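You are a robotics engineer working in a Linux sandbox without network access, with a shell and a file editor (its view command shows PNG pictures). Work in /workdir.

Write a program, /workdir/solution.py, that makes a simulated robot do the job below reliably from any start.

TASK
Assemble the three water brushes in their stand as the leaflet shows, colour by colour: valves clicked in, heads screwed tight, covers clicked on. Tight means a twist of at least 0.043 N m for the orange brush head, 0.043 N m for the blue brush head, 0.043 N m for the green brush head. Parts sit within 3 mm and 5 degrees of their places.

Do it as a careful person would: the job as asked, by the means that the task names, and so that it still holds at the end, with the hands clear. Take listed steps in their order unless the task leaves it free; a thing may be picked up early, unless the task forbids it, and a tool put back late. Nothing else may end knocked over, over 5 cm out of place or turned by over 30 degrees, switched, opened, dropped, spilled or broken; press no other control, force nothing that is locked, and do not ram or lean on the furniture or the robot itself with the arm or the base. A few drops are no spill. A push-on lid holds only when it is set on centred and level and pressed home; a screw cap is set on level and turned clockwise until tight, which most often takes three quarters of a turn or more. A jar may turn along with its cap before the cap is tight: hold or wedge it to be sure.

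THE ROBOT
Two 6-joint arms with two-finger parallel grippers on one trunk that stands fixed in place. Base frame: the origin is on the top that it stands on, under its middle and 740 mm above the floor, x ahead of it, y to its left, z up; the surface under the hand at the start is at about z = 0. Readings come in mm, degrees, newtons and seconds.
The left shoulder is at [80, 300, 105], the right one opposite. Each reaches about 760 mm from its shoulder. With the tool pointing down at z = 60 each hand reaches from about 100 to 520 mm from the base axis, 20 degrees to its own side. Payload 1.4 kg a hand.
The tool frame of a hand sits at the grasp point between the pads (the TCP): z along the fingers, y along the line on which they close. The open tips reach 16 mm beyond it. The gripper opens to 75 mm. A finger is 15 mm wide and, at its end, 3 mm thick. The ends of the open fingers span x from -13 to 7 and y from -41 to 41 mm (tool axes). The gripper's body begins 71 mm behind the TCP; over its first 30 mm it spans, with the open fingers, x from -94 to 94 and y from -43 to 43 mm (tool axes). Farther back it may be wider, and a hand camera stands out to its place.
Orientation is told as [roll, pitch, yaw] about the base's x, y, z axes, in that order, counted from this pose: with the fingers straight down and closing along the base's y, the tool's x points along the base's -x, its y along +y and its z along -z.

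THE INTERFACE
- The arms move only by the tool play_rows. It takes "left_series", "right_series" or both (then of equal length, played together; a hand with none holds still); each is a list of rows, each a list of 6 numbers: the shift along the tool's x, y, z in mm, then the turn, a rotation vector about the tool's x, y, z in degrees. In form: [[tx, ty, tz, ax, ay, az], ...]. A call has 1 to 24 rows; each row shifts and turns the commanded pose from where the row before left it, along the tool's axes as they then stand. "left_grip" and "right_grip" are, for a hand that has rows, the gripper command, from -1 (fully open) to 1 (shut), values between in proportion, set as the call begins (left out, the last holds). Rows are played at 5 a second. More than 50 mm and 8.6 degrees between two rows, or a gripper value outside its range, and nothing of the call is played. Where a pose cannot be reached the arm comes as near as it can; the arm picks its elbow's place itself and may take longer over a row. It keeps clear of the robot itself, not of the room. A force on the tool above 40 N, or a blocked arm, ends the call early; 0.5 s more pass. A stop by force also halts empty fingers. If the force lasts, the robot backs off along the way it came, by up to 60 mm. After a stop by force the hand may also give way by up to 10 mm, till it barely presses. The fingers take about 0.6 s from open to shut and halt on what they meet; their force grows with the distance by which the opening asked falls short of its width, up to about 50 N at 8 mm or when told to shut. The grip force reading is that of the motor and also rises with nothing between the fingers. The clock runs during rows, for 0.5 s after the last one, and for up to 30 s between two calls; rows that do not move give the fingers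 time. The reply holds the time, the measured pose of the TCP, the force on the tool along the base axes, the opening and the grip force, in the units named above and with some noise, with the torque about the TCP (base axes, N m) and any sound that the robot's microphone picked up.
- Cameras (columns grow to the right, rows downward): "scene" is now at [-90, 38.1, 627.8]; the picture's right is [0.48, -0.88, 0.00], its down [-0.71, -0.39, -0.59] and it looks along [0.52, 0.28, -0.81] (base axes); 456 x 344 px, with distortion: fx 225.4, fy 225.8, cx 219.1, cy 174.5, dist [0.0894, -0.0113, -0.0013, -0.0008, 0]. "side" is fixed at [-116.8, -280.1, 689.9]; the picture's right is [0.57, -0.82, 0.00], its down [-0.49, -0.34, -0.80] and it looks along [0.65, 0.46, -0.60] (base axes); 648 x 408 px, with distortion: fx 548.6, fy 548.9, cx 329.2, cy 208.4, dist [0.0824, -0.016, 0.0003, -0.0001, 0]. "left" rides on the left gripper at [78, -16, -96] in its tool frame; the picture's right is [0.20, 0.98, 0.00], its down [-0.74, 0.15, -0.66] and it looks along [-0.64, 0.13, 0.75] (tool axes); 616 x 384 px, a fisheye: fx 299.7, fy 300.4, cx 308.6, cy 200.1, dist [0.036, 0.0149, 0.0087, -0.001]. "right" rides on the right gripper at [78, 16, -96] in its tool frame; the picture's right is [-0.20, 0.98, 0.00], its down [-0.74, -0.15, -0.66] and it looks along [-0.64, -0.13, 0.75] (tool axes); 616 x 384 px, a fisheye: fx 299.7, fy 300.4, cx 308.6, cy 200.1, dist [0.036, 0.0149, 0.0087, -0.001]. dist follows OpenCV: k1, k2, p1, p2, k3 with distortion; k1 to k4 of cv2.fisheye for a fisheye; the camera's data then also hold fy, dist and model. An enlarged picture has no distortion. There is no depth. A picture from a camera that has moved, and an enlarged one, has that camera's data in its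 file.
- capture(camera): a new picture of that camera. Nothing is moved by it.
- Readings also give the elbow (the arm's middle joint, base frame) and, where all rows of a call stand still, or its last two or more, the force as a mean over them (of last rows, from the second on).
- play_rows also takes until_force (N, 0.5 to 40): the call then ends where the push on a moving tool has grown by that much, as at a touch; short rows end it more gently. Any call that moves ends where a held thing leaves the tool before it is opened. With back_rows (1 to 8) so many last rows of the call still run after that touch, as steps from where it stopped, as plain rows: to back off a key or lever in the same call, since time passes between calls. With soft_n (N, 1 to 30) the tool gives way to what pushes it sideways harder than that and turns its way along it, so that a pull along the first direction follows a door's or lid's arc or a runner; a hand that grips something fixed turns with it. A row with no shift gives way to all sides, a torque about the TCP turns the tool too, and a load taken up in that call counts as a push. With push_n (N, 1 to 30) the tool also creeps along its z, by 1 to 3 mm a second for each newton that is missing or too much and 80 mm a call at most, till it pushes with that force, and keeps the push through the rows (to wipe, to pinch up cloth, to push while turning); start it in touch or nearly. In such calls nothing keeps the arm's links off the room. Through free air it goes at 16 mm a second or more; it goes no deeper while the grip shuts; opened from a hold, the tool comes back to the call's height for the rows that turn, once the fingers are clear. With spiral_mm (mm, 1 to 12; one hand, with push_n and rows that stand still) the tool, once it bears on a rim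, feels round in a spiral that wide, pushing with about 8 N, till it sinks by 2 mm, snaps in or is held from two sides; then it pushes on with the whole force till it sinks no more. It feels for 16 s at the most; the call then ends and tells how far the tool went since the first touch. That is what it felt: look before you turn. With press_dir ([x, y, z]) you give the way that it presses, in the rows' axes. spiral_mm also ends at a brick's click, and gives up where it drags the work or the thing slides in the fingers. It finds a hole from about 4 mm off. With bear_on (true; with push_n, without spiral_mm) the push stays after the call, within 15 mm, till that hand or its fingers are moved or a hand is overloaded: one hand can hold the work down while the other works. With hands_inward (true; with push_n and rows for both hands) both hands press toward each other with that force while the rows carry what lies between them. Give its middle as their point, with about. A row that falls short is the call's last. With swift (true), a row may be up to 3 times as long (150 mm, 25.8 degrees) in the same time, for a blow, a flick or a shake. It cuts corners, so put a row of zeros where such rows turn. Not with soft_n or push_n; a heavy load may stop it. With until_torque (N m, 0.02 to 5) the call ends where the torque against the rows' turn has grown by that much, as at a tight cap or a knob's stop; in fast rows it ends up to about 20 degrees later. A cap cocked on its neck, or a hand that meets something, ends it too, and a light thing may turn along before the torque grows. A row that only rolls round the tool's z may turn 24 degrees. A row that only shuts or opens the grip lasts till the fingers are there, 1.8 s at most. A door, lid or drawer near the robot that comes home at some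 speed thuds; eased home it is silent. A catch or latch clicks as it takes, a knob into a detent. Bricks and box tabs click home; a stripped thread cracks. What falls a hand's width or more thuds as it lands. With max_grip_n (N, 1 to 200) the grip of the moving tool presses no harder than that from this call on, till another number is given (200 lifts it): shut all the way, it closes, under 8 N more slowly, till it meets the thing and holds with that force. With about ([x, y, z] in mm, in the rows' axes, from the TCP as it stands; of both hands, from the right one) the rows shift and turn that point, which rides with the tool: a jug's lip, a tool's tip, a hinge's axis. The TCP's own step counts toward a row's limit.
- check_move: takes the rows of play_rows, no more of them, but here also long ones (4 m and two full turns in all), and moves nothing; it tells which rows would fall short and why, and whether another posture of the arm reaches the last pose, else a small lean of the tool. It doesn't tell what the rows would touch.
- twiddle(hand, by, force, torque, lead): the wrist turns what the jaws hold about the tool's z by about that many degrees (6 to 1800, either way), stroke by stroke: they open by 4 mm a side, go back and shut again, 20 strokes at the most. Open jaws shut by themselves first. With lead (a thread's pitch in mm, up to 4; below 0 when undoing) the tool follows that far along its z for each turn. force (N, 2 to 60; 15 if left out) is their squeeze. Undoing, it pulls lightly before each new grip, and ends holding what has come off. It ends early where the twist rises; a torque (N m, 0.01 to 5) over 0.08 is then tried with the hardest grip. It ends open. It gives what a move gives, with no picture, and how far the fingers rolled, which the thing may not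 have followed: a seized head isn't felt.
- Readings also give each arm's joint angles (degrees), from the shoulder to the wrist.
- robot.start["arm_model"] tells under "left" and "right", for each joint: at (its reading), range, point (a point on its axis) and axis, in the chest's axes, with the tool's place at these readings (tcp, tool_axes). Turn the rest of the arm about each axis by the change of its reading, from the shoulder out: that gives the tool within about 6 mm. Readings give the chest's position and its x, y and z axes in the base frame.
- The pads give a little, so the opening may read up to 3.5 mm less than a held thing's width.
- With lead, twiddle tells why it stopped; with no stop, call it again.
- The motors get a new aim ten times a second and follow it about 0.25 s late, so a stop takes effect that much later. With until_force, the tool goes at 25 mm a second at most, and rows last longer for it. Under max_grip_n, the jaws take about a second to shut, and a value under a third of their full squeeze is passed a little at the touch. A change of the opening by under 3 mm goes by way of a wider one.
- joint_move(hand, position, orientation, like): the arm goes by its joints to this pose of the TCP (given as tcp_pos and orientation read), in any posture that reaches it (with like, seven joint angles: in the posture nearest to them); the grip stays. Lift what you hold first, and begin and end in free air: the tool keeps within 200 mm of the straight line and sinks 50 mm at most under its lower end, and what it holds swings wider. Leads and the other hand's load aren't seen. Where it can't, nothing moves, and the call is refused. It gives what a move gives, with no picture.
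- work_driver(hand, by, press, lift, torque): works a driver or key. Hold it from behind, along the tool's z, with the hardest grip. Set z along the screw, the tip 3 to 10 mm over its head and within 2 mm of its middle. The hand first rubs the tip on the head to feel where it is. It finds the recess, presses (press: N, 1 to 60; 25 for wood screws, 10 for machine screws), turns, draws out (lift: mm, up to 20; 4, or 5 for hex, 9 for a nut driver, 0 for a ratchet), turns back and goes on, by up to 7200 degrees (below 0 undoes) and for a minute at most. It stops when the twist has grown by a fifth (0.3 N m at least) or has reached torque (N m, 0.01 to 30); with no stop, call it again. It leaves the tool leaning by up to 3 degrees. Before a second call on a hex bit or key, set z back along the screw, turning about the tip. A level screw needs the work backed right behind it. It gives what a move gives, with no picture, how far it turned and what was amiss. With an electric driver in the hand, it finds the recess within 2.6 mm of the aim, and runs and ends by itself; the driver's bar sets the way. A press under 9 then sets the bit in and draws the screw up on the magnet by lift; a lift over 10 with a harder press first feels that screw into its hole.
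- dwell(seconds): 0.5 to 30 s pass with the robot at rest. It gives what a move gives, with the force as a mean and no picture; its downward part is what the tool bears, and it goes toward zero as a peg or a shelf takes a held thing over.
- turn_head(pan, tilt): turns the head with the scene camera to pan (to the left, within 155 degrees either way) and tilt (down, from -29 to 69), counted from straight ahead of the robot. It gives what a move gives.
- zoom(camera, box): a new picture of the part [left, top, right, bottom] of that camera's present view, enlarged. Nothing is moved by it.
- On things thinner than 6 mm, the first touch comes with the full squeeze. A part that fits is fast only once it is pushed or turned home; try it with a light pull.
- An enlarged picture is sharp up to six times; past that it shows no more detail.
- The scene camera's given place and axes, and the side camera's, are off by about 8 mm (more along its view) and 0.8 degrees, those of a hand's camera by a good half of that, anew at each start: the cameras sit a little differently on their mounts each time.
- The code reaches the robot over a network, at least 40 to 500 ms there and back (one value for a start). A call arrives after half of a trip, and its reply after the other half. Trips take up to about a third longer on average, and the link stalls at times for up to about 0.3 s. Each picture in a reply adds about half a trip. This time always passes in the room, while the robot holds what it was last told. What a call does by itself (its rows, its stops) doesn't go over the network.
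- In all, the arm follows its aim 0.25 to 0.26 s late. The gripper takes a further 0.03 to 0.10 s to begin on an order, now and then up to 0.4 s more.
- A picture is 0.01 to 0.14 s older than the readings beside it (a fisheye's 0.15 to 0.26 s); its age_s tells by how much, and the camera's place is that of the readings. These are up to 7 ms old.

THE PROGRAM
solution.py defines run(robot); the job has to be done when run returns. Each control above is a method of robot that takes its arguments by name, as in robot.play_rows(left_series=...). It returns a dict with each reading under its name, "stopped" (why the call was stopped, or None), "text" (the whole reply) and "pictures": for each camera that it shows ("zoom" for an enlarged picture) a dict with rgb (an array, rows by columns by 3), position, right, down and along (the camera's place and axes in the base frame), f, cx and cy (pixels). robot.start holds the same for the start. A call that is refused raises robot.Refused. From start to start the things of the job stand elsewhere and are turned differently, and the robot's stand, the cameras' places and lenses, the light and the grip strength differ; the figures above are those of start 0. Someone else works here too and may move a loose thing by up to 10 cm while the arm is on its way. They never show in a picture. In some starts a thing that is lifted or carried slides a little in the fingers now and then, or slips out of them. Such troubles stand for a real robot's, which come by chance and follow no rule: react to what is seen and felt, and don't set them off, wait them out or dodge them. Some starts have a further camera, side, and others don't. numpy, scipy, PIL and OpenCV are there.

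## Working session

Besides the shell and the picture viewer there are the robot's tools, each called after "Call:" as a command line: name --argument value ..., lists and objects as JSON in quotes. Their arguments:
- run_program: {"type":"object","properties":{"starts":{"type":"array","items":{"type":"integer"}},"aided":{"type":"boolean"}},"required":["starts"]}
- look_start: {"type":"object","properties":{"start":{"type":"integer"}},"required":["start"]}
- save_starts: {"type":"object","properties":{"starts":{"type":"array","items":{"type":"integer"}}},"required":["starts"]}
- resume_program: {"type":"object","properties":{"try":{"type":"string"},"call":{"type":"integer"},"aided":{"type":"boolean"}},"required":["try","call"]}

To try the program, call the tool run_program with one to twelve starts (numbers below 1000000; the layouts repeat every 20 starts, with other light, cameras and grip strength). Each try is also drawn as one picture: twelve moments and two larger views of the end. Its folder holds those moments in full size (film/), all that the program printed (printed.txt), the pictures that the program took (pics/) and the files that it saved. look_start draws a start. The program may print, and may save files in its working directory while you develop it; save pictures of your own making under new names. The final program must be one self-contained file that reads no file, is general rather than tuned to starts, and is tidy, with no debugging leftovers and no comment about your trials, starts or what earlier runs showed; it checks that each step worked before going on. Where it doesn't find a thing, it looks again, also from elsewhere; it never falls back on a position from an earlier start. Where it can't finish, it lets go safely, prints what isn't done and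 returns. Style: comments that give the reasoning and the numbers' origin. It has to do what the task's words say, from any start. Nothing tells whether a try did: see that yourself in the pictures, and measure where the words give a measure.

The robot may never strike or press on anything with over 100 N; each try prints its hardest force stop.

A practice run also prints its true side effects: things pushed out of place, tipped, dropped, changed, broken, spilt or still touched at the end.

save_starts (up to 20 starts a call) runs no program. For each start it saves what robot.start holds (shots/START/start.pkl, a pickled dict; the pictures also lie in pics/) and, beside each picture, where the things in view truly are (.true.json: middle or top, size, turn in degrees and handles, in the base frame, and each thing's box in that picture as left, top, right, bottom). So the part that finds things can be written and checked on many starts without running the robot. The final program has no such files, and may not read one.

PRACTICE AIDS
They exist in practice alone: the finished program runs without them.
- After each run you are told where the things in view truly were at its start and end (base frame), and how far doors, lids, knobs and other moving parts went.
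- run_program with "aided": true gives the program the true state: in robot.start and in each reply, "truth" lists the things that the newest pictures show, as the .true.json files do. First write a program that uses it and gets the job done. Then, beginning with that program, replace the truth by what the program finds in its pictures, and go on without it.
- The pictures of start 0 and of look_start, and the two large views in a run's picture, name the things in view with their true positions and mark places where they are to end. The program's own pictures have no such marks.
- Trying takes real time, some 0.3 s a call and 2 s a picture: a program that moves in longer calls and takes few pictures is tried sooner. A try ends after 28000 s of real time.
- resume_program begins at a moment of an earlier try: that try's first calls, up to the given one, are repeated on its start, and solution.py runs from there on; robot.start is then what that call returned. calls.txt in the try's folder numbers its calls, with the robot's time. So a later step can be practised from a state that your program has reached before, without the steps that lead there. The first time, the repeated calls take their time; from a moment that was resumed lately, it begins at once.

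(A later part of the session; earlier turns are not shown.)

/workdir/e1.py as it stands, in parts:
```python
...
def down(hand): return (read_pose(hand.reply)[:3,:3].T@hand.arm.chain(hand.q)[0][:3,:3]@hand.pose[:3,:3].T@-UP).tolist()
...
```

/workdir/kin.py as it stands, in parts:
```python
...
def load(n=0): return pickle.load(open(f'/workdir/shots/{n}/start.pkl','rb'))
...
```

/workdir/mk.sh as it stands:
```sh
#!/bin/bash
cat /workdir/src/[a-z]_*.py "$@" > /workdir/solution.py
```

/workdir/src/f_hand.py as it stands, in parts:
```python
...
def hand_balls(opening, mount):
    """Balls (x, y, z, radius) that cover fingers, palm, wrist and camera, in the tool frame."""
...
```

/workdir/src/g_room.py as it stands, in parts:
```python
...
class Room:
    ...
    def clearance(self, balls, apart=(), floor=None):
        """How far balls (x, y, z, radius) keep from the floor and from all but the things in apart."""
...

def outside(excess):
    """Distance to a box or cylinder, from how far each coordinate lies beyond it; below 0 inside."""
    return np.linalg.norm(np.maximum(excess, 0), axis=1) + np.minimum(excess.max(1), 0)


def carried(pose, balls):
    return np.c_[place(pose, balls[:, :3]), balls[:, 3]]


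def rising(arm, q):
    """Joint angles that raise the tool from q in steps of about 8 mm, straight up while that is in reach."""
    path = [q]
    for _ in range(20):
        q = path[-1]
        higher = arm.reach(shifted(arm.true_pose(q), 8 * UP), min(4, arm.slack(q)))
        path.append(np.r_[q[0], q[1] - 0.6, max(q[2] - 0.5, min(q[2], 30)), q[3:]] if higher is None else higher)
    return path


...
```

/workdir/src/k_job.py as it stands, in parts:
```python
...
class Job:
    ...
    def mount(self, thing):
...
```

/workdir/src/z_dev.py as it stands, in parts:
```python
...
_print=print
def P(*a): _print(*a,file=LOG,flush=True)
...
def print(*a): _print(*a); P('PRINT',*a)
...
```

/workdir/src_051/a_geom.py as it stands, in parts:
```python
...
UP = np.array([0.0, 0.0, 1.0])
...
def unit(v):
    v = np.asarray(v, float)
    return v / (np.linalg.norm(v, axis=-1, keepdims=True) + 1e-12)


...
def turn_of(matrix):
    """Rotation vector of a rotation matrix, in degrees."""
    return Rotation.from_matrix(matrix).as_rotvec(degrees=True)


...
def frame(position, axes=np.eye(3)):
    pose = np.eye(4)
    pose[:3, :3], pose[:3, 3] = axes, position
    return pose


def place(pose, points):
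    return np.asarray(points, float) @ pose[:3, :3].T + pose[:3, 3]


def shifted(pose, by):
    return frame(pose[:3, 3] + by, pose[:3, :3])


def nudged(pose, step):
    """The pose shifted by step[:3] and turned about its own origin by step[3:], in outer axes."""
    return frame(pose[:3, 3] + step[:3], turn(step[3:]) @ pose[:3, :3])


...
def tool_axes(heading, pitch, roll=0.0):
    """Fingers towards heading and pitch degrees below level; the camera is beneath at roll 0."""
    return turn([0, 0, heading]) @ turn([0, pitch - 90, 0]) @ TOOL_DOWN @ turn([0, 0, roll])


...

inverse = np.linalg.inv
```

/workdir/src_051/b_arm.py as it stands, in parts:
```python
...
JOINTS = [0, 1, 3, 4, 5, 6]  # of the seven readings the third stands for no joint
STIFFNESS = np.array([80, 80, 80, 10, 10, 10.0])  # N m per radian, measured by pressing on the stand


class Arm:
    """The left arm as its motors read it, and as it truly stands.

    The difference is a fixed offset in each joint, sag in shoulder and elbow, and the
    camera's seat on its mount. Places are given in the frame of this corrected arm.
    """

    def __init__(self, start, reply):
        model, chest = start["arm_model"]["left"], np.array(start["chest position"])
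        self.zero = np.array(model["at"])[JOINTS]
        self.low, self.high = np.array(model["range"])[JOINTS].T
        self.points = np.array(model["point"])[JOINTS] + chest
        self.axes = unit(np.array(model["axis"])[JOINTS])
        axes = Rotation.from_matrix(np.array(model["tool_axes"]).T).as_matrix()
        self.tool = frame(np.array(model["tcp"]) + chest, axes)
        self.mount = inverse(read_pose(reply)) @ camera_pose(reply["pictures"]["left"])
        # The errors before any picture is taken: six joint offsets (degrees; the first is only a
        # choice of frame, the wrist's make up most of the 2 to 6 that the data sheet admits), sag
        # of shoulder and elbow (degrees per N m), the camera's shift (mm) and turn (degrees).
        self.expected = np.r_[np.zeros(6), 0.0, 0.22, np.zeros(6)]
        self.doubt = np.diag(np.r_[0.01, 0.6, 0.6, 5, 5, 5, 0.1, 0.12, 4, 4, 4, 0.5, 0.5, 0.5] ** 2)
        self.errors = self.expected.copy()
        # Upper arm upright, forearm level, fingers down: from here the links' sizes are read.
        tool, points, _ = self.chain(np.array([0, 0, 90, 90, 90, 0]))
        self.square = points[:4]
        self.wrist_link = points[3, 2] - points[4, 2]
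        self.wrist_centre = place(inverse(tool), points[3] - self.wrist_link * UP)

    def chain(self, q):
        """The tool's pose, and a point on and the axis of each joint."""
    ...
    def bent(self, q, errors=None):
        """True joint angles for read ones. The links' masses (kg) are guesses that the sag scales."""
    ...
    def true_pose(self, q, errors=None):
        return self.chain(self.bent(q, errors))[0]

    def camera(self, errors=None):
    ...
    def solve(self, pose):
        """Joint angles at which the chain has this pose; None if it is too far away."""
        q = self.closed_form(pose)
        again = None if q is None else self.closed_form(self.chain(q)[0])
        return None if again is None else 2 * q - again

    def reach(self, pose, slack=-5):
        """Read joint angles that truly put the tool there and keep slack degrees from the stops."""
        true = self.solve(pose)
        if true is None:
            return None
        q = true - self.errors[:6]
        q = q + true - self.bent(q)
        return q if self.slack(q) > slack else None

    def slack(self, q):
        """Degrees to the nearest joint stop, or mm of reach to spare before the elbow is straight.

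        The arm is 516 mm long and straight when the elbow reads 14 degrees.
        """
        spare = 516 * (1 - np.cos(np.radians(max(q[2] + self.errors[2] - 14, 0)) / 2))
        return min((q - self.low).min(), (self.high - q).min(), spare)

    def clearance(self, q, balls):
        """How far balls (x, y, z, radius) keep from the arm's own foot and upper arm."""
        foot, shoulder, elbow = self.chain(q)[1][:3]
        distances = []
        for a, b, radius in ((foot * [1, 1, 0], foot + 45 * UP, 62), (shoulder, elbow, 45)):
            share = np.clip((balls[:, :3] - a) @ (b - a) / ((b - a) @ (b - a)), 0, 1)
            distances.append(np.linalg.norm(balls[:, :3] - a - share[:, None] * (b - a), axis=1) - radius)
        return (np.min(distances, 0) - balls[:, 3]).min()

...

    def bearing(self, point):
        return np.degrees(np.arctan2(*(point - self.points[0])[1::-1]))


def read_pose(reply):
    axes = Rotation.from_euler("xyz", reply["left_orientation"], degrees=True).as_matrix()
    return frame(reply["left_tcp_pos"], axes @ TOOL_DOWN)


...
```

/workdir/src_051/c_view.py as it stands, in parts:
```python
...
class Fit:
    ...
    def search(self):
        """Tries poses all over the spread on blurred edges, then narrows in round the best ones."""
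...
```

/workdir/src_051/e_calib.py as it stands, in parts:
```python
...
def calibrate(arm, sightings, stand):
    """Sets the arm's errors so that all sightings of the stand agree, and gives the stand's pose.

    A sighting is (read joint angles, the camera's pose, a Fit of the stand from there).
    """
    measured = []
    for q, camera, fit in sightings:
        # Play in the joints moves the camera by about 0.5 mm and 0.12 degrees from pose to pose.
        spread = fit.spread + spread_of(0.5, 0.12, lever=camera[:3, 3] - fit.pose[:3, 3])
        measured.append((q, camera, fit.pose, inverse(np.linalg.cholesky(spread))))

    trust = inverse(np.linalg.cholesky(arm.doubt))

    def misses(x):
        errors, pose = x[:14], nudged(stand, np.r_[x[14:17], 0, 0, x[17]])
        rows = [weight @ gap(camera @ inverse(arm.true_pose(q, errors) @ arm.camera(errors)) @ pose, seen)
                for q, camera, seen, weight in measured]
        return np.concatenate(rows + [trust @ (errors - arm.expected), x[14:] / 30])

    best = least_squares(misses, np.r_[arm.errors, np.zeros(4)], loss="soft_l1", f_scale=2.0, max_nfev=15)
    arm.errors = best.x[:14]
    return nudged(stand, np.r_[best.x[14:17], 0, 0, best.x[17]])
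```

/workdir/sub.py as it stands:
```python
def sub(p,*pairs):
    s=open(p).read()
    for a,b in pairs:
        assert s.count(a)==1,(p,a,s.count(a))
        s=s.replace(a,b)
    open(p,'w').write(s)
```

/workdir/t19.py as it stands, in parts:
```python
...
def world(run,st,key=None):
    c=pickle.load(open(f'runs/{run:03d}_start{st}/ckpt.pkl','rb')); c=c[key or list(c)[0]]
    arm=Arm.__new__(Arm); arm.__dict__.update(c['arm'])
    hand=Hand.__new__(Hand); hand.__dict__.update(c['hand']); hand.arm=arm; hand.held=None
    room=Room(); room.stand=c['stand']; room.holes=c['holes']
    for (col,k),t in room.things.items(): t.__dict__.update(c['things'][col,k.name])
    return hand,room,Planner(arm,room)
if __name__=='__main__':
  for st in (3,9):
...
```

```bash
cd /workdir && for s in 131 173 194 215 110; do echo == $s; awk '/>> set_on (orange|green|blue) cover/{f=1} f' runs/053_start$s/log.txt | grep -B24 -m1 "PRINT.*lined" | grep -E "^   \. |arrived" | sed -E 's/^   \. //; s/ +/ /g; s/\[ /[/g' | cut -c1-140 | tail -4; done; awk '/PRINT orange cover: it can.t be lined/{f=1} f' runs/053_start131/log.txt | grep -E "^   \. |arrived" | sed -E 's/^   \. //; s/ +/ /g; s/\[ /[/g' | cut -c1-140 | head -14
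```

```text
== 131
 arrived [0.3 -0.8 -4.3] q [13. 26. 59. 54. 85. -12.]
594 1424.5 [542.1 172.7 217. ] lead [-1. -1. -13.] F [1.1, 0.1, 1.0] g 15.8 
595 1428.3 [541.4 172.4 217.8] lead [-1. -1. -14.] F [2.8, -1.1, 2.2] g 15.8 
 arrived [0.2 0.1 -4.9] q [13. 26. 59. 54. 85. -12.]
== 173
 arrived [0.7 0.8 -2.8] q [16. 6. 79. 64. 83. -8.]
652 1596.8 [416.1 185.6 218.6] lead [-1. -1. -12.] F [1.4, -0.1, 0.8] g 15.8 
653 1600.6 [416.2 185.4 219. ] lead [-2. -1. -12.] F [0.2, 0.0, 1.1] g 15.8 
 arrived [-0.5 -0.4 -3.2] q [16. 6. 80. 63. 83. -8.]
== 194
 arrived [0.4 0. -4. ] q [15. 20. 62. 66. 84. -12.]
622 1537.6 [479.7 181.4 217.7] lead [0. -1. -14.] F [1.8, -0.6, 0.9] g 15.6 
623 1541.5 [479.5 180.2 217.1] lead [0. -1. -13.] F [2.2, -0.4, 1.1] g 15.6 
 arrived [0.2 0.3 -4. ] q [15. 21. 61. 66. 83. -12.]
== 215
 arrived [-0.4 0.9 -5. ] q [16. 7. 78. 64. 83. -9.]
679 1807.8 [418.5 186. 218.4] lead [1. -0. -13.] F [0.8, -0.3, 0.0] g 15.7 
680 1811.8 [418.8 184.4 219.3] lead [1. 1. -13.] F [1.0, 0.3, 0.9] g 15.7 
 arrived [0.2 1. -4.5] q [16. 7. 78. 65. 83. -9.]
== 110
711 1849.0 [553.4 185.8 213. ] lead [1. -1. -14.] F [2.1, 0.7, 0.9] g 15.6 
712 1853.0 [554.2 184.8 213.5] lead [0. -0. -14.] F [0.5, 1.0, 0.3] g 15.6 
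 arrived [-0.5 0.9 -5.4] q [11. 25. 63. 51. 81. -7.]
597 1429.4 [541.3 172.8 217.1] lead [-0. 0. 1.] F [0.5, -0.4, 0.1] g 15.8 
598 1431.9 [540.1 173.5 271.7] lead [-0. -0. 1.] F [4.9, -2.5, 3.7] g 15.8 
599 1434.6 [541.5 172.5 226.6] lead [0. -0. 3.] F [1.8, 0.9, 0.9] g 15.8 
601 1438.6 [544.3 172.7 209.2] lead [0. -1. 3.] F [0.7, 0.8, 0.0] g 15.8 
602 1442.6 [544. 172.6 211.6] lead [0. -1. 3.] F [1.8, -1.3, 0.3] g 15.8 
 arrived [0.4 -0.4 0.7] q [13. 25. 61. 52. 85. -12.]
604 1446.7 [541.7 172.1 212.1] lead [-0. -1. 3.] F [1.4, -0.3, 0.5] g 15.8 
 arrived [-0.1 -0. 0.6] q [13. 26. 60. 53. 85. -12.]
606 1452.5 [540.8 172.1 180. ] lead [-1. -0. 1.] F [1.5, -1.1, 1.3] g 15.8 
607 1453.7 [538.4 172.6 177.3] lead [-2. 0. -3.] F [-0.1, 0.6, -0.2] g 15.8 
608 1455.5 [540. 172.5 173.6] lead [-10. 3. -18.] F [1.1, 0.3, 4.0] g 15.8 heard: snap
609 1457.5 [540.6 171.4 175.2] lead [1. 0. 3.] F [-1.8, 0.8, -1.4] g 15.8 
610 1458.7 [541.4 172.1 175.5] lead [0. -1. 2.] F [1.4, -1.0, -0.2] g 40.9 
611 1460.1 [541.4 171.9 204.5] lead [-0. -0. -2.] F [-1.3, 0.5, -1.1] g 40.9 
```

```bash
cd /workdir && for s in "131 orange" "173 green" "194 blue"; do set -- $s; echo == $s; awk "/>> pick $2 cover/{f=1} f" runs/053_start$1/log.txt | grep -E "^   \. |arrived|picking|set_on" | sed -E 's/^   \. //; s/ +/ /g; s/\[ /[/g' | cut -c1-200 | head -22; done
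```

```text
== 131 orange
>> picking orange cover 
<< picking [-9.21 50. 0. 0. ]
550 1302.7 [415.7 165.7 165.5] lead [-1. 0. -1.] F [-1.1, 1.2, -1.1] g 31.3 
551 1308.7 [221.3 171.8 143.9] lead [-0. -0. 1.] F [-0.8, -1.5, 1.2] g 31.3 
552 1310.7 [190.7 186.1 85.7] lead [1. 0. -1.] F [0.8, -0.8, 0.5] g 31.3 
>> picking orange cover
<< picking [-8.86 50. 0. 0. ]
554 1315.3 [197.2 183.7 51.1] lead [-0. -0. -1.] F [-1.2, 0.3, 0.2] g 31.3 
 arrived [-0.4 -0.2 -1.4] q [58. -44. 153. 42. 122. 40.]
556 1319.0 [199.6 185.4 47.1] lead [-1. -1. -8.] F [-0.2, -0.8, 0.3] g 31.3 
557 1322.6 [199.2 183.9 47.1] lead [-1. 0. -16.] F [-0.5, 1.4, -0.4] g 31.3 
558 1326.4 [198.6 185.2 46.6] lead [-0. -0. -17.] F [0.4, 0.0, 0.4] g 31.3 
559 1330.2 [199.6 184.4 47.7] lead [-1. 0. -18.] F [-0.4, 0.1, 0.9] g 31.3 
 arrived [-0.5 0.5 -8.9] q [57. -44. 154. 41. 121. 39.]
561 1334.3 [197.9 184.7 46.6] lead [0. 0. -17.] F [0.3, 0.9, -0.3] g 31.3 
562 1338.1 [198.7 184.4 48. ] lead [-0. 1. -18.] F [-0.6, 1.2, 0.4] g 31.3 
563 1341.9 [199.1 185. 47.8] lead [-0. 0. -18.] F [-1.3, -0.7, 0.4] g 31.3 
564 1345.7 [198.9 185. 47.7] lead [-1. 0. -18.] F [0.7, 0.6, 0.5] g 31.3 
 arrived [-0.3 -0.3 -8.9] q [57. -44. 154. 41. 122. 39.]
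566 1349.7 [196.5 184.1 47.9] lead [-0. 0. -18.] F [-0.3, 0.6, 0.6] g 31.3 
567 1353.5 [196.2 184.3 47.1] lead [0. 0. -17.] F [-0.4, 0.1, 0.0] g 31.3 
568 1357.3 [197.2 184.1 47.5] lead [-1. 0. -18.] F [0.5, 0.1, 0.2] g 31.3 
== 173 green
>> picking green cover 
<< picking [11.55 60. 0. 0. ]
605 1465.8 [479. 185. 197.8] lead [-3. -1. -15.] F [-1.7, 0.0, 0.0] g 30.8 
606 1471.4 [220.7 236.6 131.9] lead [-2. -0. -14.] F [0.8, -0.3, 1.1] g 30.8 
607 1473.0 [196.9 249.9 88. ] lead [-0. -1. -14.] F [0.4, 0.1, 1.2] g 30.8 
>> picking green cover
<< picking [11.84 60. 0. 0. ]
609 1477.4 [199.4 250.6 51.9] lead [-1. -1. -15.] F [0.6, -0.9, 0.0] g 30.8 
610 1481.2 [198.7 250.2 53.9] lead [-1. -0. -15.] F [-0.7, -0.1, -0.3] g 30.8 
611 1485.0 [198.6 250.6 52.5] lead [-0. -0. -13.] F [0.3, 1.8, -1.9] g 30.8 
612 1488.8 [199.2 251.3 53.5] lead [-0. -1. -14.] F [-0.1, -0.4, 1.0] g 30.8 
 arrived [0.2 -0.5 -5.3] q [31. -46. 149. 54. 109. 41.]
614 1492.5 [199.3 251.2 43.5] lead [-1. -1. -15.] F [0.0, 0.1, 0.9] g 30.8 
615 1496.3 [199.1 250.8 43.6] lead [-1. -1. -15.] F [-0.1, -0.7, 0.2] g 30.8 
616 1500.1 [199. 250.9 43.7] lead [-1. -1. -15.] F [0.4, -0.5, 0.1] g 30.8 
617 1503.9 [198.5 250.9 43.3] lead [-0. -1. -15.] F [1.2, -1.3, 1.0] g 30.8 
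 arrived [0.5 0.2 -5.5] q [32. -45. 152. 51. 109. 41.]
619 1508.0 [198. 250.6 43.3] lead [-0. -0. -15.] F [-0.5, -0.5, 0.6] g 30.8 
620 1511.8 [198.7 251.2 43. ] lead [-1. -1. -15.] F [-1.1, -0.5, 0.1] g 30.8 
621 1515.6 [198.7 251.1 42.9] lead [-1. -1. -14.] F [0.1, 0.4, -0.4] g 30.8 
622 1519.4 [198. 251.2 43.2] lead [-1. -1. -15.] F [0.0, -0.9, 0.8] g 30.8 
 arrived [0.2 -0.3 -5.8] q [32. -46. 152. 52. 109. 41.]
== 194 blue
>> picking blue cover 
<< picking [-40.94 60. 0. 0. ]
572 1398.0 [540.3 181.9 201.3] lead [-0. -1. -18.] F [-1.2, -0.2, 0.0] g 30.7 
573 1403.7 [206.6 125. 111.2] lead [0. -1. -15.] F [-0.3, -0.2, 0.8] g 30.7 
574 1405.0 [195.4 129.8 87.9] lead [1. -0. -17.] F [-0.9, 0.0, 0.1] g 30.7 
>> picking blue cover
<< picking [-50.04 60. 0. 0. ]
576 1406.6 [195.3 129.9 87.9] lead [1. -0. -17.] F [0.0, 0.0, 0.3] g 30.7 
577 1408.8 [200.1 132.3 88.8] lead [0. -1. -16.] F [-0.2, -0.1, 1.2] g 30.7 
579 1413.4 [200.9 132. 53. ] lead [-0. -0. -17.] F [0.1, -0.3, 0.8] g 30.7 
580 1417.3 [199.6 132.7 55.7] lead [0. -0. -17.] F [0.7, -0.5, 0.0] g 30.7 
581 1421.2 [200.6 132.7 56.8] lead [-0. -0. -18.] F [-0.3, 0.3, 0.7] g 30.7 
582 1425.0 [200.2 132.7 56.4] lead [-0. 0. -18.] F [-0.7, -0.3, -0.1] g 30.7 
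 arrived [0.1 0.3 -8.6] q [50. -30. 144. 35. 90. -2.]
584 1429.0 [199.1 133.2 45.1] lead [1. -0. -17.] F [-0.3, 1.1, 0.2] g 30.7 
585 1432.9 [199.4 133.1 44.6] lead [1. -1. -16.] F [0.9, 0.2, 0.2] g 30.7 
586 1436.8 [199.7 132.6 44.8] lead [1. -0. -17.] F [-0.5, 0.0, 0.7] g 30.7 
587 1440.7 [200. 132.4 46.1] lead [1. 0. -18.] F [-0.4, 0.5, 0.0] g 30.7 
 arrived [-0.3 0.4 -8.8] q [50. -29. 146. 32. 90. -2.]
589 1445.0 [199.9 132.5 46.2] lead [1. 0. -18.] F [-0.3, 0.4, 0.2] g 30.7 
590 1448.9 [200.1 133.3 45. ] lead [0. -1. -17.] F [-0.2, -0.2, 0.6] g 30.7 
591 1452.8 [199.9 132.8 45.1] lead [0. -1. -17.] F [-0.3, 0.4, 1.8] g 30.7 
```

```bash
cd /workdir && cat > x_chk.py <<'EOF'

def run(robot):
    here=read_pose(robot.start)
    def rows(poses):
        out=[]; a=here
        for p in poses:
            s=inverse(a)@p; out.append(np.r_[s[:3,3],turn_of(s[:3,:3])].round(2).tolist()); a=p
        return out
    for y,h,p in ((184,-9,50),(130,-47,55),(250,11,60),(184,-9,70)):
        t=time.time()
        r=robot.check_move(left_series=rows([frame([198,y,z],tool_axes(h,p)) for z in (150,100,70,60,55,50,45,40,35,30,25,20)]))
        _print(y,h,p,round(time.time()-t,2),{k:v for k,v in r.items() if k!='pictures'})
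EOF
./mk.sh x_chk.py
```

```text
(no output)
```

Call:
run_program --starts '[0]'

```text
start 0: the program ran to its end; ended at 1 s after 4 calls; force stops 0; side effects: none; picture: runs/059_start0/film.png
truly, at the start (base frame, mm): orange brush barrel middle [721.0, 189.0, 22.0], turned 90.0 degrees; blue brush barrel middle [721.0, 129.0, 22.0], turned 90.0 degrees; green brush barrel middle [721.0, 249.0, 22.0], turned 90.0 degrees; orange brush valve middle [335.0, 130.0, 22.0], turned 180.0 degrees; orange brush head middle [270.0, 250.0, 39.0], turned 180.0 degrees; orange bristle cover middle [205.0, 190.0, 33.0], turned 180.0 degrees; blue brush valve middle [335.0, 250.0, 22.0], turned 180.0 degrees; blue brush head middle [270.0, 190.0, 40.0], turned 180.0 degrees; blue bristle cover middle [205.0, 130.0, 33.0], turned 180.0 degrees; green brush valve middle [335.0, 190.0, 22.0], turned 180.0 degrees; green brush head middle [270.0, 130.0, 42.0], turned 180.0 degrees; green bristle cover middle [205.0, 250.0, 33.0], turned 180.0 degrees; water brush stand middle [485.0, 180.0, 29.0], turned 180.0 degrees; brush project board middle [485.0, 160.0, 12.0], turned 180.0 degrees; water brush leaflet middle [538.0, -149.0, 133.0], turned 178.0 degrees
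truly, at the end (base frame, mm): orange brush barrel middle [721.0, 189.0, 22.0], turned 90.0 degrees; blue brush barrel middle [721.0, 129.0, 22.0], turned 90.0 degrees; green brush barrel middle [721.0, 249.0, 22.0], turned 90.0 degrees; orange brush valve middle [335.0, 130.0, 22.0], turned 180.0 degrees; orange brush head middle [270.0, 250.0, 39.0], turned 180.0 degrees; orange bristle cover middle [205.0, 190.0, 33.0], turned 180.0 degrees; blue brush valve middle [335.0, 250.0, 22.0], turned 180.0 degrees; blue brush head middle [270.0, 190.0, 40.0], turned 180.0 degrees; blue bristle cover middle [205.0, 130.0, 33.0], turned 180.0 degrees; green brush valve middle [335.0, 190.0, 22.0], turned 180.0 degrees; green brush head middle [270.0, 130.0, 42.0], turned 180.0 degrees; green bristle cover middle [205.0, 250.0, 33.0], turned 180.0 degrees; water brush stand middle [485.0, 180.0, 29.0], turned 180.0 degrees; brush project board middle [485.0, 160.0, 12.0], turned 180.0 degrees; water brush leaflet middle [538.0, -149.0, 133.0], turned 178.0 degrees
184 -9 50 0.18 {'stopped': None, 'text': "left hand would fall short: row 8, 9, 10, 11, 12 (row 8: the arm would meet the robot's body; short by 4.0 mm and 0.0 degrees; no clear posture reaches the last pose from here; it does with the tool turned by [2.0, 15.0, 0.0] degrees about the base axes)", 'left hand would fall short': "row 8, 9, 10, 11, 12 (row 8: the arm would meet the robot's body; short by 4.0 mm and 0.0 degrees; no clear posture reaches the last pose from here; it does with the tool turned by [2.0, 15.0, 0.0] degrees about the base axes)"}
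130 -47 55 0.16 {'stopped': None, 'text': "left hand would fall short: row 11, 12 (row 11: the arm would meet the robot's body; short by 7.0 mm and 0.0 degrees; no clear posture reaches the last pose from here; it does with the tool turned by [2.0, 14.0, -6.0] degrees about the base axes)", 'left hand would fall short': "row 11, 12 (row 11: the arm would meet the robot's body; short by 7.0 mm and 0.0 degrees; no clear posture reaches the last pose from here; it does with the tool turned by [2.0, 14.0, -6.0] degrees about the base axes)"}
250 11 60 0.14 {'stopped': None, 'text': 'every row is in reach', 'every row is in reach': ''}
184 -9 70 0.12 {'stopped': None, 'text': 'every row is in reach', 'every row is in reach': ''}
```

```bash
cd /workdir && cat > x_chk.py <<'EOF'

def run(robot):
    import re
    here=read_pose(robot.start); out=[]
    def rows(poses):
        out=[]; a=here
        for p in poses:
            s=inverse(a)@p; out.append(np.r_[s[:3,3],turn_of(s[:3,:3])].round(2).tolist()); a=p
        return out
    rnd=np.random.default_rng(0); zs=(200,160,130,100,80,60,40,20,0,-20)
    arm=Arm(robot.start,robot.start)
    while len(out)<900:
        x,y,p=rnd.uniform(100,300),rnd.uniform(20,360),rnd.uniform(30,85); h=arm.bearing(np.array([x,y,0]))+rnd.uniform(-90,90); roll=0 if rnd.random()<.8 else 180
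        if arm.reach(frame([x,y,200],tool_axes(h,p,roll)),2) is None: continue
        r=robot.check_move(left_series=rows([frame([x,y,z],tool_axes(h,p,roll)) for z in zs]))
        out.append((x,y,h,p,roll,r['text']))
    pickle.dump(out,open('chk.pkl','wb'))
EOF
./mk.sh x_chk.py
```

```text
(no output)
```

Call:
run_program --starts '[0]'

```text
start 0: the program ran to its end; ended at 179 s after 900 calls; force stops 0; side effects: none; picture: runs/060_start0/film.png
truly, at the start (base frame, mm): orange brush barrel middle [721.0, 189.0, 22.0], turned 90.0 degrees; blue brush barrel middle [721.0, 129.0, 22.0], turned 90.0 degrees; green brush barrel middle [721.0, 249.0, 22.0], turned 90.0 degrees; orange brush valve middle [335.0, 130.0, 22.0], turned 180.0 degrees; orange brush head middle [270.0, 250.0, 39.0], turned 180.0 degrees; orange bristle cover middle [205.0, 190.0, 33.0], turned 180.0 degrees; blue brush valve middle [335.0, 250.0, 22.0], turned 180.0 degrees; blue brush head middle [270.0, 190.0, 40.0], turned 180.0 degrees; blue bristle cover middle [205.0, 130.0, 33.0], turned 180.0 degrees; green brush valve middle [335.0, 190.0, 22.0], turned 180.0 degrees; green brush head middle [270.0, 130.0, 42.0], turned 180.0 degrees; green bristle cover middle [205.0, 250.0, 33.0], turned 180.0 degrees; water brush stand middle [485.0, 180.0, 29.0], turned 180.0 degrees; brush project board middle [485.0, 160.0, 12.0], turned 180.0 degrees; water brush leaflet middle [538.0, -149.0, 133.0], turned 178.0 degrees
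truly, at the end (base frame, mm): orange brush barrel middle [721.0, 189.0, 22.0], turned 90.0 degrees; blue brush barrel middle [721.0, 129.0, 22.0], turned 90.0 degrees; green brush barrel middle [721.0, 249.0, 22.0], turned 90.0 degrees; orange brush valve middle [335.0, 130.0, 22.0], turned 180.0 degrees; orange brush head middle [270.0, 250.0, 39.0], turned 180.0 degrees; orange bristle cover middle [205.0, 190.0, 33.0], turned 180.0 degrees; blue brush valve middle [335.0, 250.0, 22.0], turned 180.0 degrees; blue brush head middle [270.0, 190.0, 40.0], turned 180.0 degrees; blue bristle cover middle [205.0, 130.0, 33.0], turned 180.0 degrees; green brush valve middle [335.0, 190.0, 22.0], turned 180.0 degrees; green brush head middle [270.0, 130.0, 42.0], turned 180.0 degrees; green bristle cover middle [205.0, 250.0, 33.0], turned 180.0 degrees; water brush stand middle [485.0, 180.0, 29.0], turned 180.0 degrees; brush project board middle [485.0, 160.0, 12.0], turned 180.0 degrees; water brush leaflet middle [538.0, -149.0, 133.0], turned 178.0 degrees
```

```bash
cd /workdir && cat > t31.py <<'EOF'
from t19 import *
import re,collections
hand,room,pl=world(51,0); arm=hand.arm; arm.errors[:8]=0
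D=pickle.load(open('runs/060_start0/chk.pkl','rb')); zs=(200,160,130,100,80,60,40,20,0,-20)
why=collections.Counter(); L=[]
for x,y,h,p,roll,t in D:
    m=re.search(r'\(row (\d+): ([^;]*); short by ([\d.]+) mm and ([\d.]+)',t)
    if not m: why['ok']+=1; L.append((x,y,h,p,roll,'ok',-20)); continue
    k,w,d,a=int(m[1]),m[2],float(m[3]),float(m[4]); why[re.sub(r'[\d.]+','#',w)]+=1
    if k>1: L.append((x,y,h,p,roll,w,zs[k-1]+d))
if __name__=='__main__':
  print(why)
  import matplotlib; matplotlib.use('Agg'); import matplotlib.pyplot as P
  f,ax=P.subplots(1,3,figsize=(19,7))
  B=[(place(frame([x,y,z],tool_axes(h,p,roll)),place(arm.mount,[0,0,-12])),roll,z,x,y,h,p) for x,y,h,p,roll,w,z in L if 'body' in w]
  C=np.array([b[0] for b in B if b[1]==0]); s=ax[0].scatter(C[:,0],C[:,1],c=C[:,2],cmap='jet',vmin=0,vmax=150); P.colorbar(s); ax[0].set_aspect(1)
  ax[1].scatter(C[:,0],C[:,2],c=C[:,1],cmap='jet')
  T=np.array([[b[3],b[4],b[2]] for b in B]); s=ax[2].scatter(T[:,0],T[:,1],c=T[:,2],cmap='jet'); P.colorbar(s)
  P.tight_layout(); P.savefig('v/a.png',dpi=80)
EOF
python t31.py
```

```text
Counter({'ok': 623, "the arm would meet the robot's body": 254, 'joint # at its end (# is at the shoulder)': 23})Traceback (most recent call last):
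  File "/workdir/t31.py", line 13, in <module>
    import matplotlib; matplotlib.use('Agg'); import matplotlib.pyplot as P
    ^^^^^^^^^^^^^^^^^
ModuleNotFoundError: No module named 'matplotlib'
```

```bash
cd /workdir && sed -i '/^if __name__/,$d' t31.py && cat > t32.py <<'EOF'
from t31 import *
B=[(place(frame([x,y,z],tool_axes(h,p,roll)),place(arm.mount,[0,0,-12])),roll,z,x,y,h,p) for x,y,h,p,roll,w,z in L if 'body' in w]
im=np.full((800,1800,3),255,np.uint8)
def col(v,lo,hi): return tuple(int(c) for c in cv2.applyColorMap(np.uint8([[np.clip((v-lo)/(hi-lo),0,1)*255]]),cv2.COLORMAP_JET)[0,0])
for off in (0,900):
    for x in range(-50,301,50): cv2.line(im,(off+150+2*x,0),(off+150+2*x,800),(220,)*3); cv2.putText(im,str(x),(off+150+2*x,790),0,.5,0)
for y in range(0,401,50): cv2.line(im,(0,790-2*y),(1800,790-2*y),(220,)*3); cv2.putText(im,str(y),(0,790-2*y),0,.5,0)
for c,roll,z,x,y,h,p in B:
    if roll==0:
        cv2.putText(im,'%d'%c[2],(int(140+2*c[0]),int(795-2*c[1])),0,.4,col(c[2],0,150))
    cv2.putText(im,'%d'%z,(int(1040+2*x),int(795-2*y)),0,.4,col(z,0,150) if roll==0 else (0,0,0))
cv2.imwrite('v/a.png',im)
EOF
python t32.py
```

```text
(no output)
```

View /workdir/v/a.png

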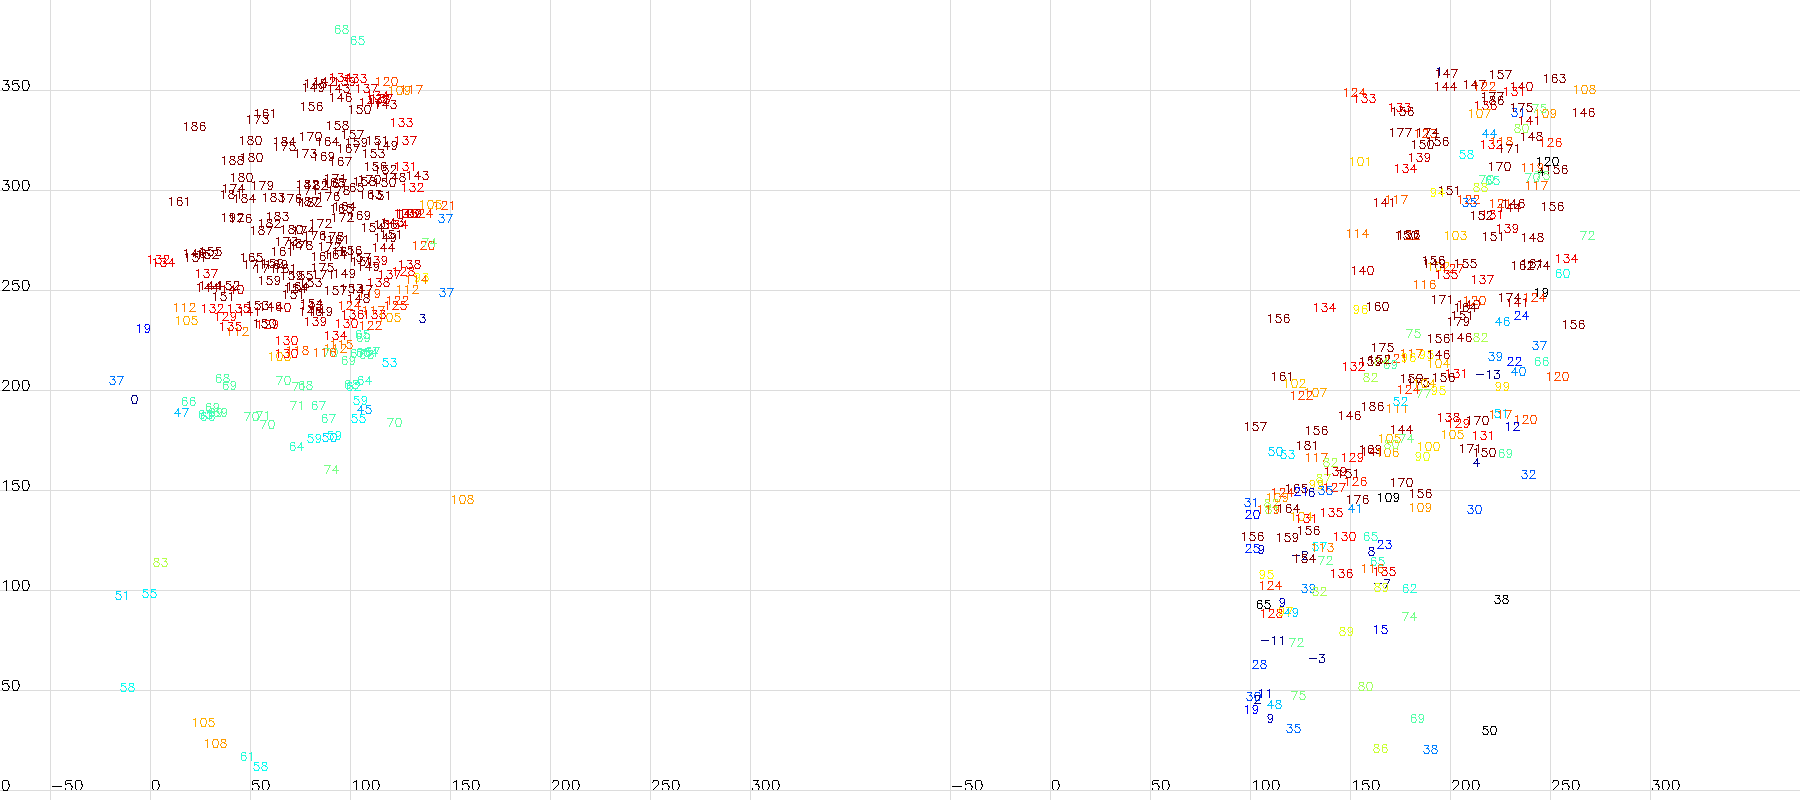

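```bash
cd /workdir && rm -rf src_053 && cp -r src src_053 && cat > t33.py <<'EOF'
from t31 import *
# does the start pose explain the frame's shift?
for d in sorted(glob.glob('runs/05[13]_start*')):
    h,r,_=world(int(d[5:8]),d.split('start')[1]); q=np.array(h.first['left_joint angles'])[JOINTS]
    c=h.arm.true_pose(q)[:3,3]-h.arm.chain(q)[0][:3,3]; print(d[5:],c.round(1),(r.stand[:3,3]-c-[485,180,49]).round(1))
balls=hand_balls(75,arm.mount); S=[];O=[]
for x,y,h,p,roll,w,z in L:
    for zz,out in ((z,S if 'body' in w else None),(max(z+12,30),O)):
        pose=frame([x,y,zz],tool_axes(h,p,roll)); q=arm.solve(pose)
        if out is not None and q is not None and zz>15: out.append((q,carried(pose,balls),(x,y,zz,h,p,roll)))
def plate(b,X,Y,Z): return (outside(np.c_[b[:,0]-X,abs(b[:,1]-300)-Y,b[:,2]-Z])-b[:,3]).min()
cs=np.array([arm.clearance(q,b) for q,b,_ in S]); co=np.array([arm.clearance(q,b) for q,b,_ in O])
print('now',np.percentile(cs,[0,10,50,90,100]).round(0),(cs>3).sum(),len(cs),'ok ones',(co<3).sum(),len(co))
for X,Y,Z in ((110,120,52),(110,130,56),(115,130,56),(120,135,58)):
    a=np.minimum(cs,[plate(b,X,Y,Z) for q,b,_ in S]); o=np.minimum(co,[plate(b,X,Y,Z) for q,b,_ in O])
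    print(X,Y,Z,(a>3).sum(),(o<3).sum())
for k in np.flatnonzero(a>0): print(a[k].round(0),np.round(S[k][2]),S[k][0].round(0))
EOF
python t33.py
```

```text
Traceback (most recent call last):
  File "/workdir/t33.py", line 4, in <module>
    h,r,_=world(int(d[5:8]),d.split('start')[1]); q=np.array(h.first['left_joint angles'])[JOINTS]
                                                             ^^^^^^^
AttributeError: 'Hand' object has no attribute 'first'
```

```bash
cd /workdir && sed -i "s/q=np.array(h.first\['left_joint angles'\])\[JOINTS\]/q=h.arm.zero/" t33.py && python t33.py
```

```text
051_start0 [-5.6  2.6  0.6] [ 1.7 -1.4 -2.5]
051_start1 [-15.7  -3.5   2.3] [ 0.3 -1.1 -1.8]
051_start2 [-4.9 -3.7 -0.8] [ 0.4 -0.2 -1.5]
051_start3 [-4.4 -0.3 -1. ] [-0.3 -1.2 -1.3]
051_start5 [-0.7  2.3 -3. ] [ 0.4 -1.1 -2. ]
051_start7 [-11.9   1.8  -0.3] [ 2.5  1.6 -2.6]
053_start110 [ 9.7  4.2 -3.4] [ 1.  -0.5 -1.3]
053_start131 [  0.5 -10.5   0.8] [-0.4 -1.  -2.4]
053_start152 [-23.8  -5.    3.9] [ 2.   0.1 -2.9]
053_start173 [-0.2  3.5 -0.9] [ 1.  -0.9 -2.1]
053_start194 [-2.3 -0.9 -1.4] [ 1.5 -0.2 -2.1]
053_start215 [ 3.1  3.4 -2.1] [ 1.2 -0.3 -1.6]
053_start29 [20.  -1.7 -3.7] [ 0.6  0.4 -0.9]
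053_start44 [ 4.1  4.6 -2.2] [ 1.7 -0.4 -1.7]
053_start66 [-7.1  2.7  0.5] [ 1.2 -0.2 -1.8]
053_start88 [ 3.3  9.5 -2.8] [ 1.8 -0.  -1.9]
now [-21. -14.  -6.  26. 158.] 56 237 ok ones 159 881
110 120 52 21 199
110 130 56 20 221
115 130 56 20 235
120 135 58 20 257
4.0 [253. 207. 120. -46.  40.   0.] [  9. -48. 145.  39.  63. -25.]
3.0 [165. 115.  65. -77.  57.   0.] [ 55. -34. 145.  37.  78. -19.]
63.0 [123.  31.  35. -16.  49.   0.] [ 92.  -3. 132.  39. 129.  72.]
3.0 [160. 111. 116. -67.  47.   0.] [ 59. -45. 142.  40.  85.  -6.]
37.0 [102.  41.  19. -46.  68.   0.] [ 84.  -6. 135.  33. 104.  36.]
73.0 [159.  52.  80.  -0.  50.   0.] [ 84.  -5. 122.  58. 130.  82.]
3.0 [193. 262. 102.  12.  40.   0.] [ 58. -58. 147.  69. 136.  60.]
1.0 [239. 335. 141.  26.  34.   0.] [ 11. -62. 145.  47. 120.  23.]
100.0 [166.  21.  86.  -9.  49.   0.] [ 83.  -3. 120.  50. 129.  70.]
45.0 [ 103.   47.   30. -127.   75.    0.] [ 80.  -3. 128.  44.  79. -46.]
4.0 [257. 266. 134.   1.  34.   0.] [ 23. -60. 148.  40. 110.  14.]
4.0 [110.  89. 128. -79.  40.   0.] [ 75. -51. 144.  37.  86.  -3.]
3.0 [237. 186. 120. -30.  45.   0.] [ 35. -48. 143.  40.  93.   3.]
7.0 [270. 278.  72.   1.  48.   0.] [ 10. -45. 151.  32.  98.   9.]
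5.0 [224. 188. 117. -22.  37.   0.] [ 48. -58. 149.  39. 111.  17.]
3.0 [266. 351. 108.  -7.  43.   0.] [-28. -45. 145.  40.  65. -26.]
80.0 [221.  30.  50.   5.  34. 180.] [ 90.  20. 127.  40. 146. -81.]
2.0 [257. 259.  60.  -7.  63.   0.] [ 13. -31. 143.  41.  93.   5.]
0.0 [247. 215.  66. -36.  63.   0.] [ 22. -30. 141.  42.  84. -12.]
1.0 [266. 339. 146.   6.  38.   0.] [-16. -54. 142.  41.  82.  -6.]
17.0 [227.  96.  38.   6.  32. 180.] [ 89.  13. 143.  32. 148. -79.]
4.0 [261. 233. 156. -20.  32.   0.] [ 16. -60. 145.  37.  86.  -2.]
3.0 [145. 109. 136. -88.  35.   0.] [ 45. -52. 144.  41.  56. -28.]
3.0 [119.  90.  97. -87.  47.   0.] [ 67. -43. 146.  36.  76. -15.]
5.0 [166. 110. 135. -73.  34.   0.] [ 49. -55. 147.  35.  70. -14.]
0.0 [161. 127.  65. -83.  60.   0.] [ 53. -33. 144.  43.  75. -26.]
86.0 [191.  21.  38.  -4.  48.   0.] [ 79.   3. 126.  38. 130.  70.]
78.0 [185.  36.  69.   1.  36.   0.] [ 86.   1. 124.  51. 144.  85.]
5.0 [216. 178. 131. -25.  33.   0.] [ 55. -61. 149.  40. 115.  17.]
```

```bash
cd /workdir && python - <<'EOF'
from sub import sub
sub('src/b_arm.py',
('''STIFFNESS = np.array([80, 80, 80, 10, 10, 10.0])  # N m per radian, measured by pressing on the stand
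''','''STIFFNESS = np.array([80, 80, 80, 10, 10, 10.0])  # N m per radian, measured by pressing on the stand
# With the elbow straighter than this, a quick change of reach leaves the hand centimetres off its
# readings for some seconds. There the reach is changed slowly, and not at all in going up and down.
STRETCHED = 55.0
'''),
('''    The difference is a fixed offset in each joint, sag in shoulder and elbow, and the
    camera's seat on its mount. Places are given in the frame of this corrected arm.
''','''    The difference is a fixed offset in each joint, sag in shoulder and elbow, and the camera's
    seat on its mount. At the start pose the hand's place reads true, so shift takes out again
    what these errors would move it by there.
'''),
('''        self.errors = self.expected.copy()
''','''        self.errors, self.shift = self.expected.copy(), np.zeros(3)
'''),
('''        return self.chain(self.bent(q, errors))[0]
''','''        return shifted(self.chain(self.bent(q, errors))[0], self.shift)

    def set_errors(self, errors):
        """Takes on these errors, and gives the change of shift that goes with them."""
        self.errors = errors
        change = self.tool[:3, 3] - self.true_pose(self.zero)[:3, 3]
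        self.shift = self.shift + change
        return change
'''),
('''        true = self.solve(pose)
''','''        true = self.solve(shifted(pose, -self.shift))
'''),
('''        The arm is 516 mm long and straight when the elbow reads 14 degrees.
        """
        spare = 516 * (1 - np.cos(np.radians(max(q[2] + self.errors[2] - 14, 0)) / 2))
''','''        The arm is 516 mm long and straight when the elbow reads 14 degrees, or sooner by the shift.
        """
        spare = 516 * (1 - np.cos(np.radians(max(q[2] + self.errors[2] - 14, 0)) / 2)) - max(self.shift[0], 0)
'''),
('''        """How far balls (x, y, z, radius) keep from the arm's own foot and upper arm."""
        foot, shoulder, elbow = self.chain(q)[1][:3]
        distances = []
        for a, b, radius in ((foot * [1, 1, 0], foot + 45 * UP, 62), (shoulder, elbow, 45)):
''','''        """How far balls (x, y, z, radius) keep from the robot's base plate, mast, foot and upper arm.

        The sizes are those at which the robot's own guard holds the hand back, as check_move tells.
        """
        foot, shoulder, elbow = self.chain(q)[1][:3]
        distances = [outside(balls[:, [0, 2]] - [110, 56])]
        for a, b, radius in ((0 * UP, 600 * UP, 65), (foot * [1, 1, 0], foot + 45 * UP, 66), (shoulder, elbow, 50)):
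'''),
('''    def bearing(self, point):''','''    def way_back(self, q, way):
        """This way for the tool to leave q, less the part that would change a stretched arm's reach."""
        points = self.chain(q)[1]
        outward = unit(points[3] - points[1])
        return way - (way @ outward) * outward if q[2] < STRETCHED else way

    def bearing(self, point):'''))
sub('src/e_calib.py',
('''    arm.errors = best.x[:14]
    return nudged(stand, np.r_[best.x[14:17], 0, 0, best.x[17]])''','''    change = arm.set_errors(best.x[:14])
    return nudged(stand, np.r_[best.x[14:17] + change, 0, 0, best.x[17]])'''))
sub('src/g_room.py',
('''def outside(excess):
    """Distance to a box or cylinder, from how far each coordinate lies beyond it; below 0 inside."""
    return np.linalg.norm(np.maximum(excess, 0), axis=1) + np.minimum(excess.max(1), 0)


''',''),
('''        higher = arm.reach(shifted(arm.true_pose(q), 8 * UP), min(4, arm.slack(q)))
''','''        higher = arm.reach(shifted(arm.true_pose(q), 8 * arm.way_back(q, UP)), min(4, arm.slack(q) - 0.3))
'''))
sub('src/a_geom.py',
('''inverse = np.linalg.inv
''','''def outside(excess):
    """Distance to a box or cylinder, from how far each coordinate lies beyond it; below 0 inside."""
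    return np.linalg.norm(np.maximum(excess, 0), axis=1) + np.minimum(excess.max(1), 0)


inverse = np.linalg.inv
'''))
EOF
grep -n "calibrate(" src/*.py
```

```text
src/e_calib.py:19:def calibrate(arm, sightings, stand):
src/i_eyes.py:53:    def calibrate(self):
src/i_eyes.py:58:        self.room.set_stand(calibrate(self.arm, sightings, self.room.stand))
src/i_eyes.py:67:                self.room.set_stand(calibrate(self.arm, sightings, self.room.stand))
src/k_job.py:345:        self.scout.calibrate()
```

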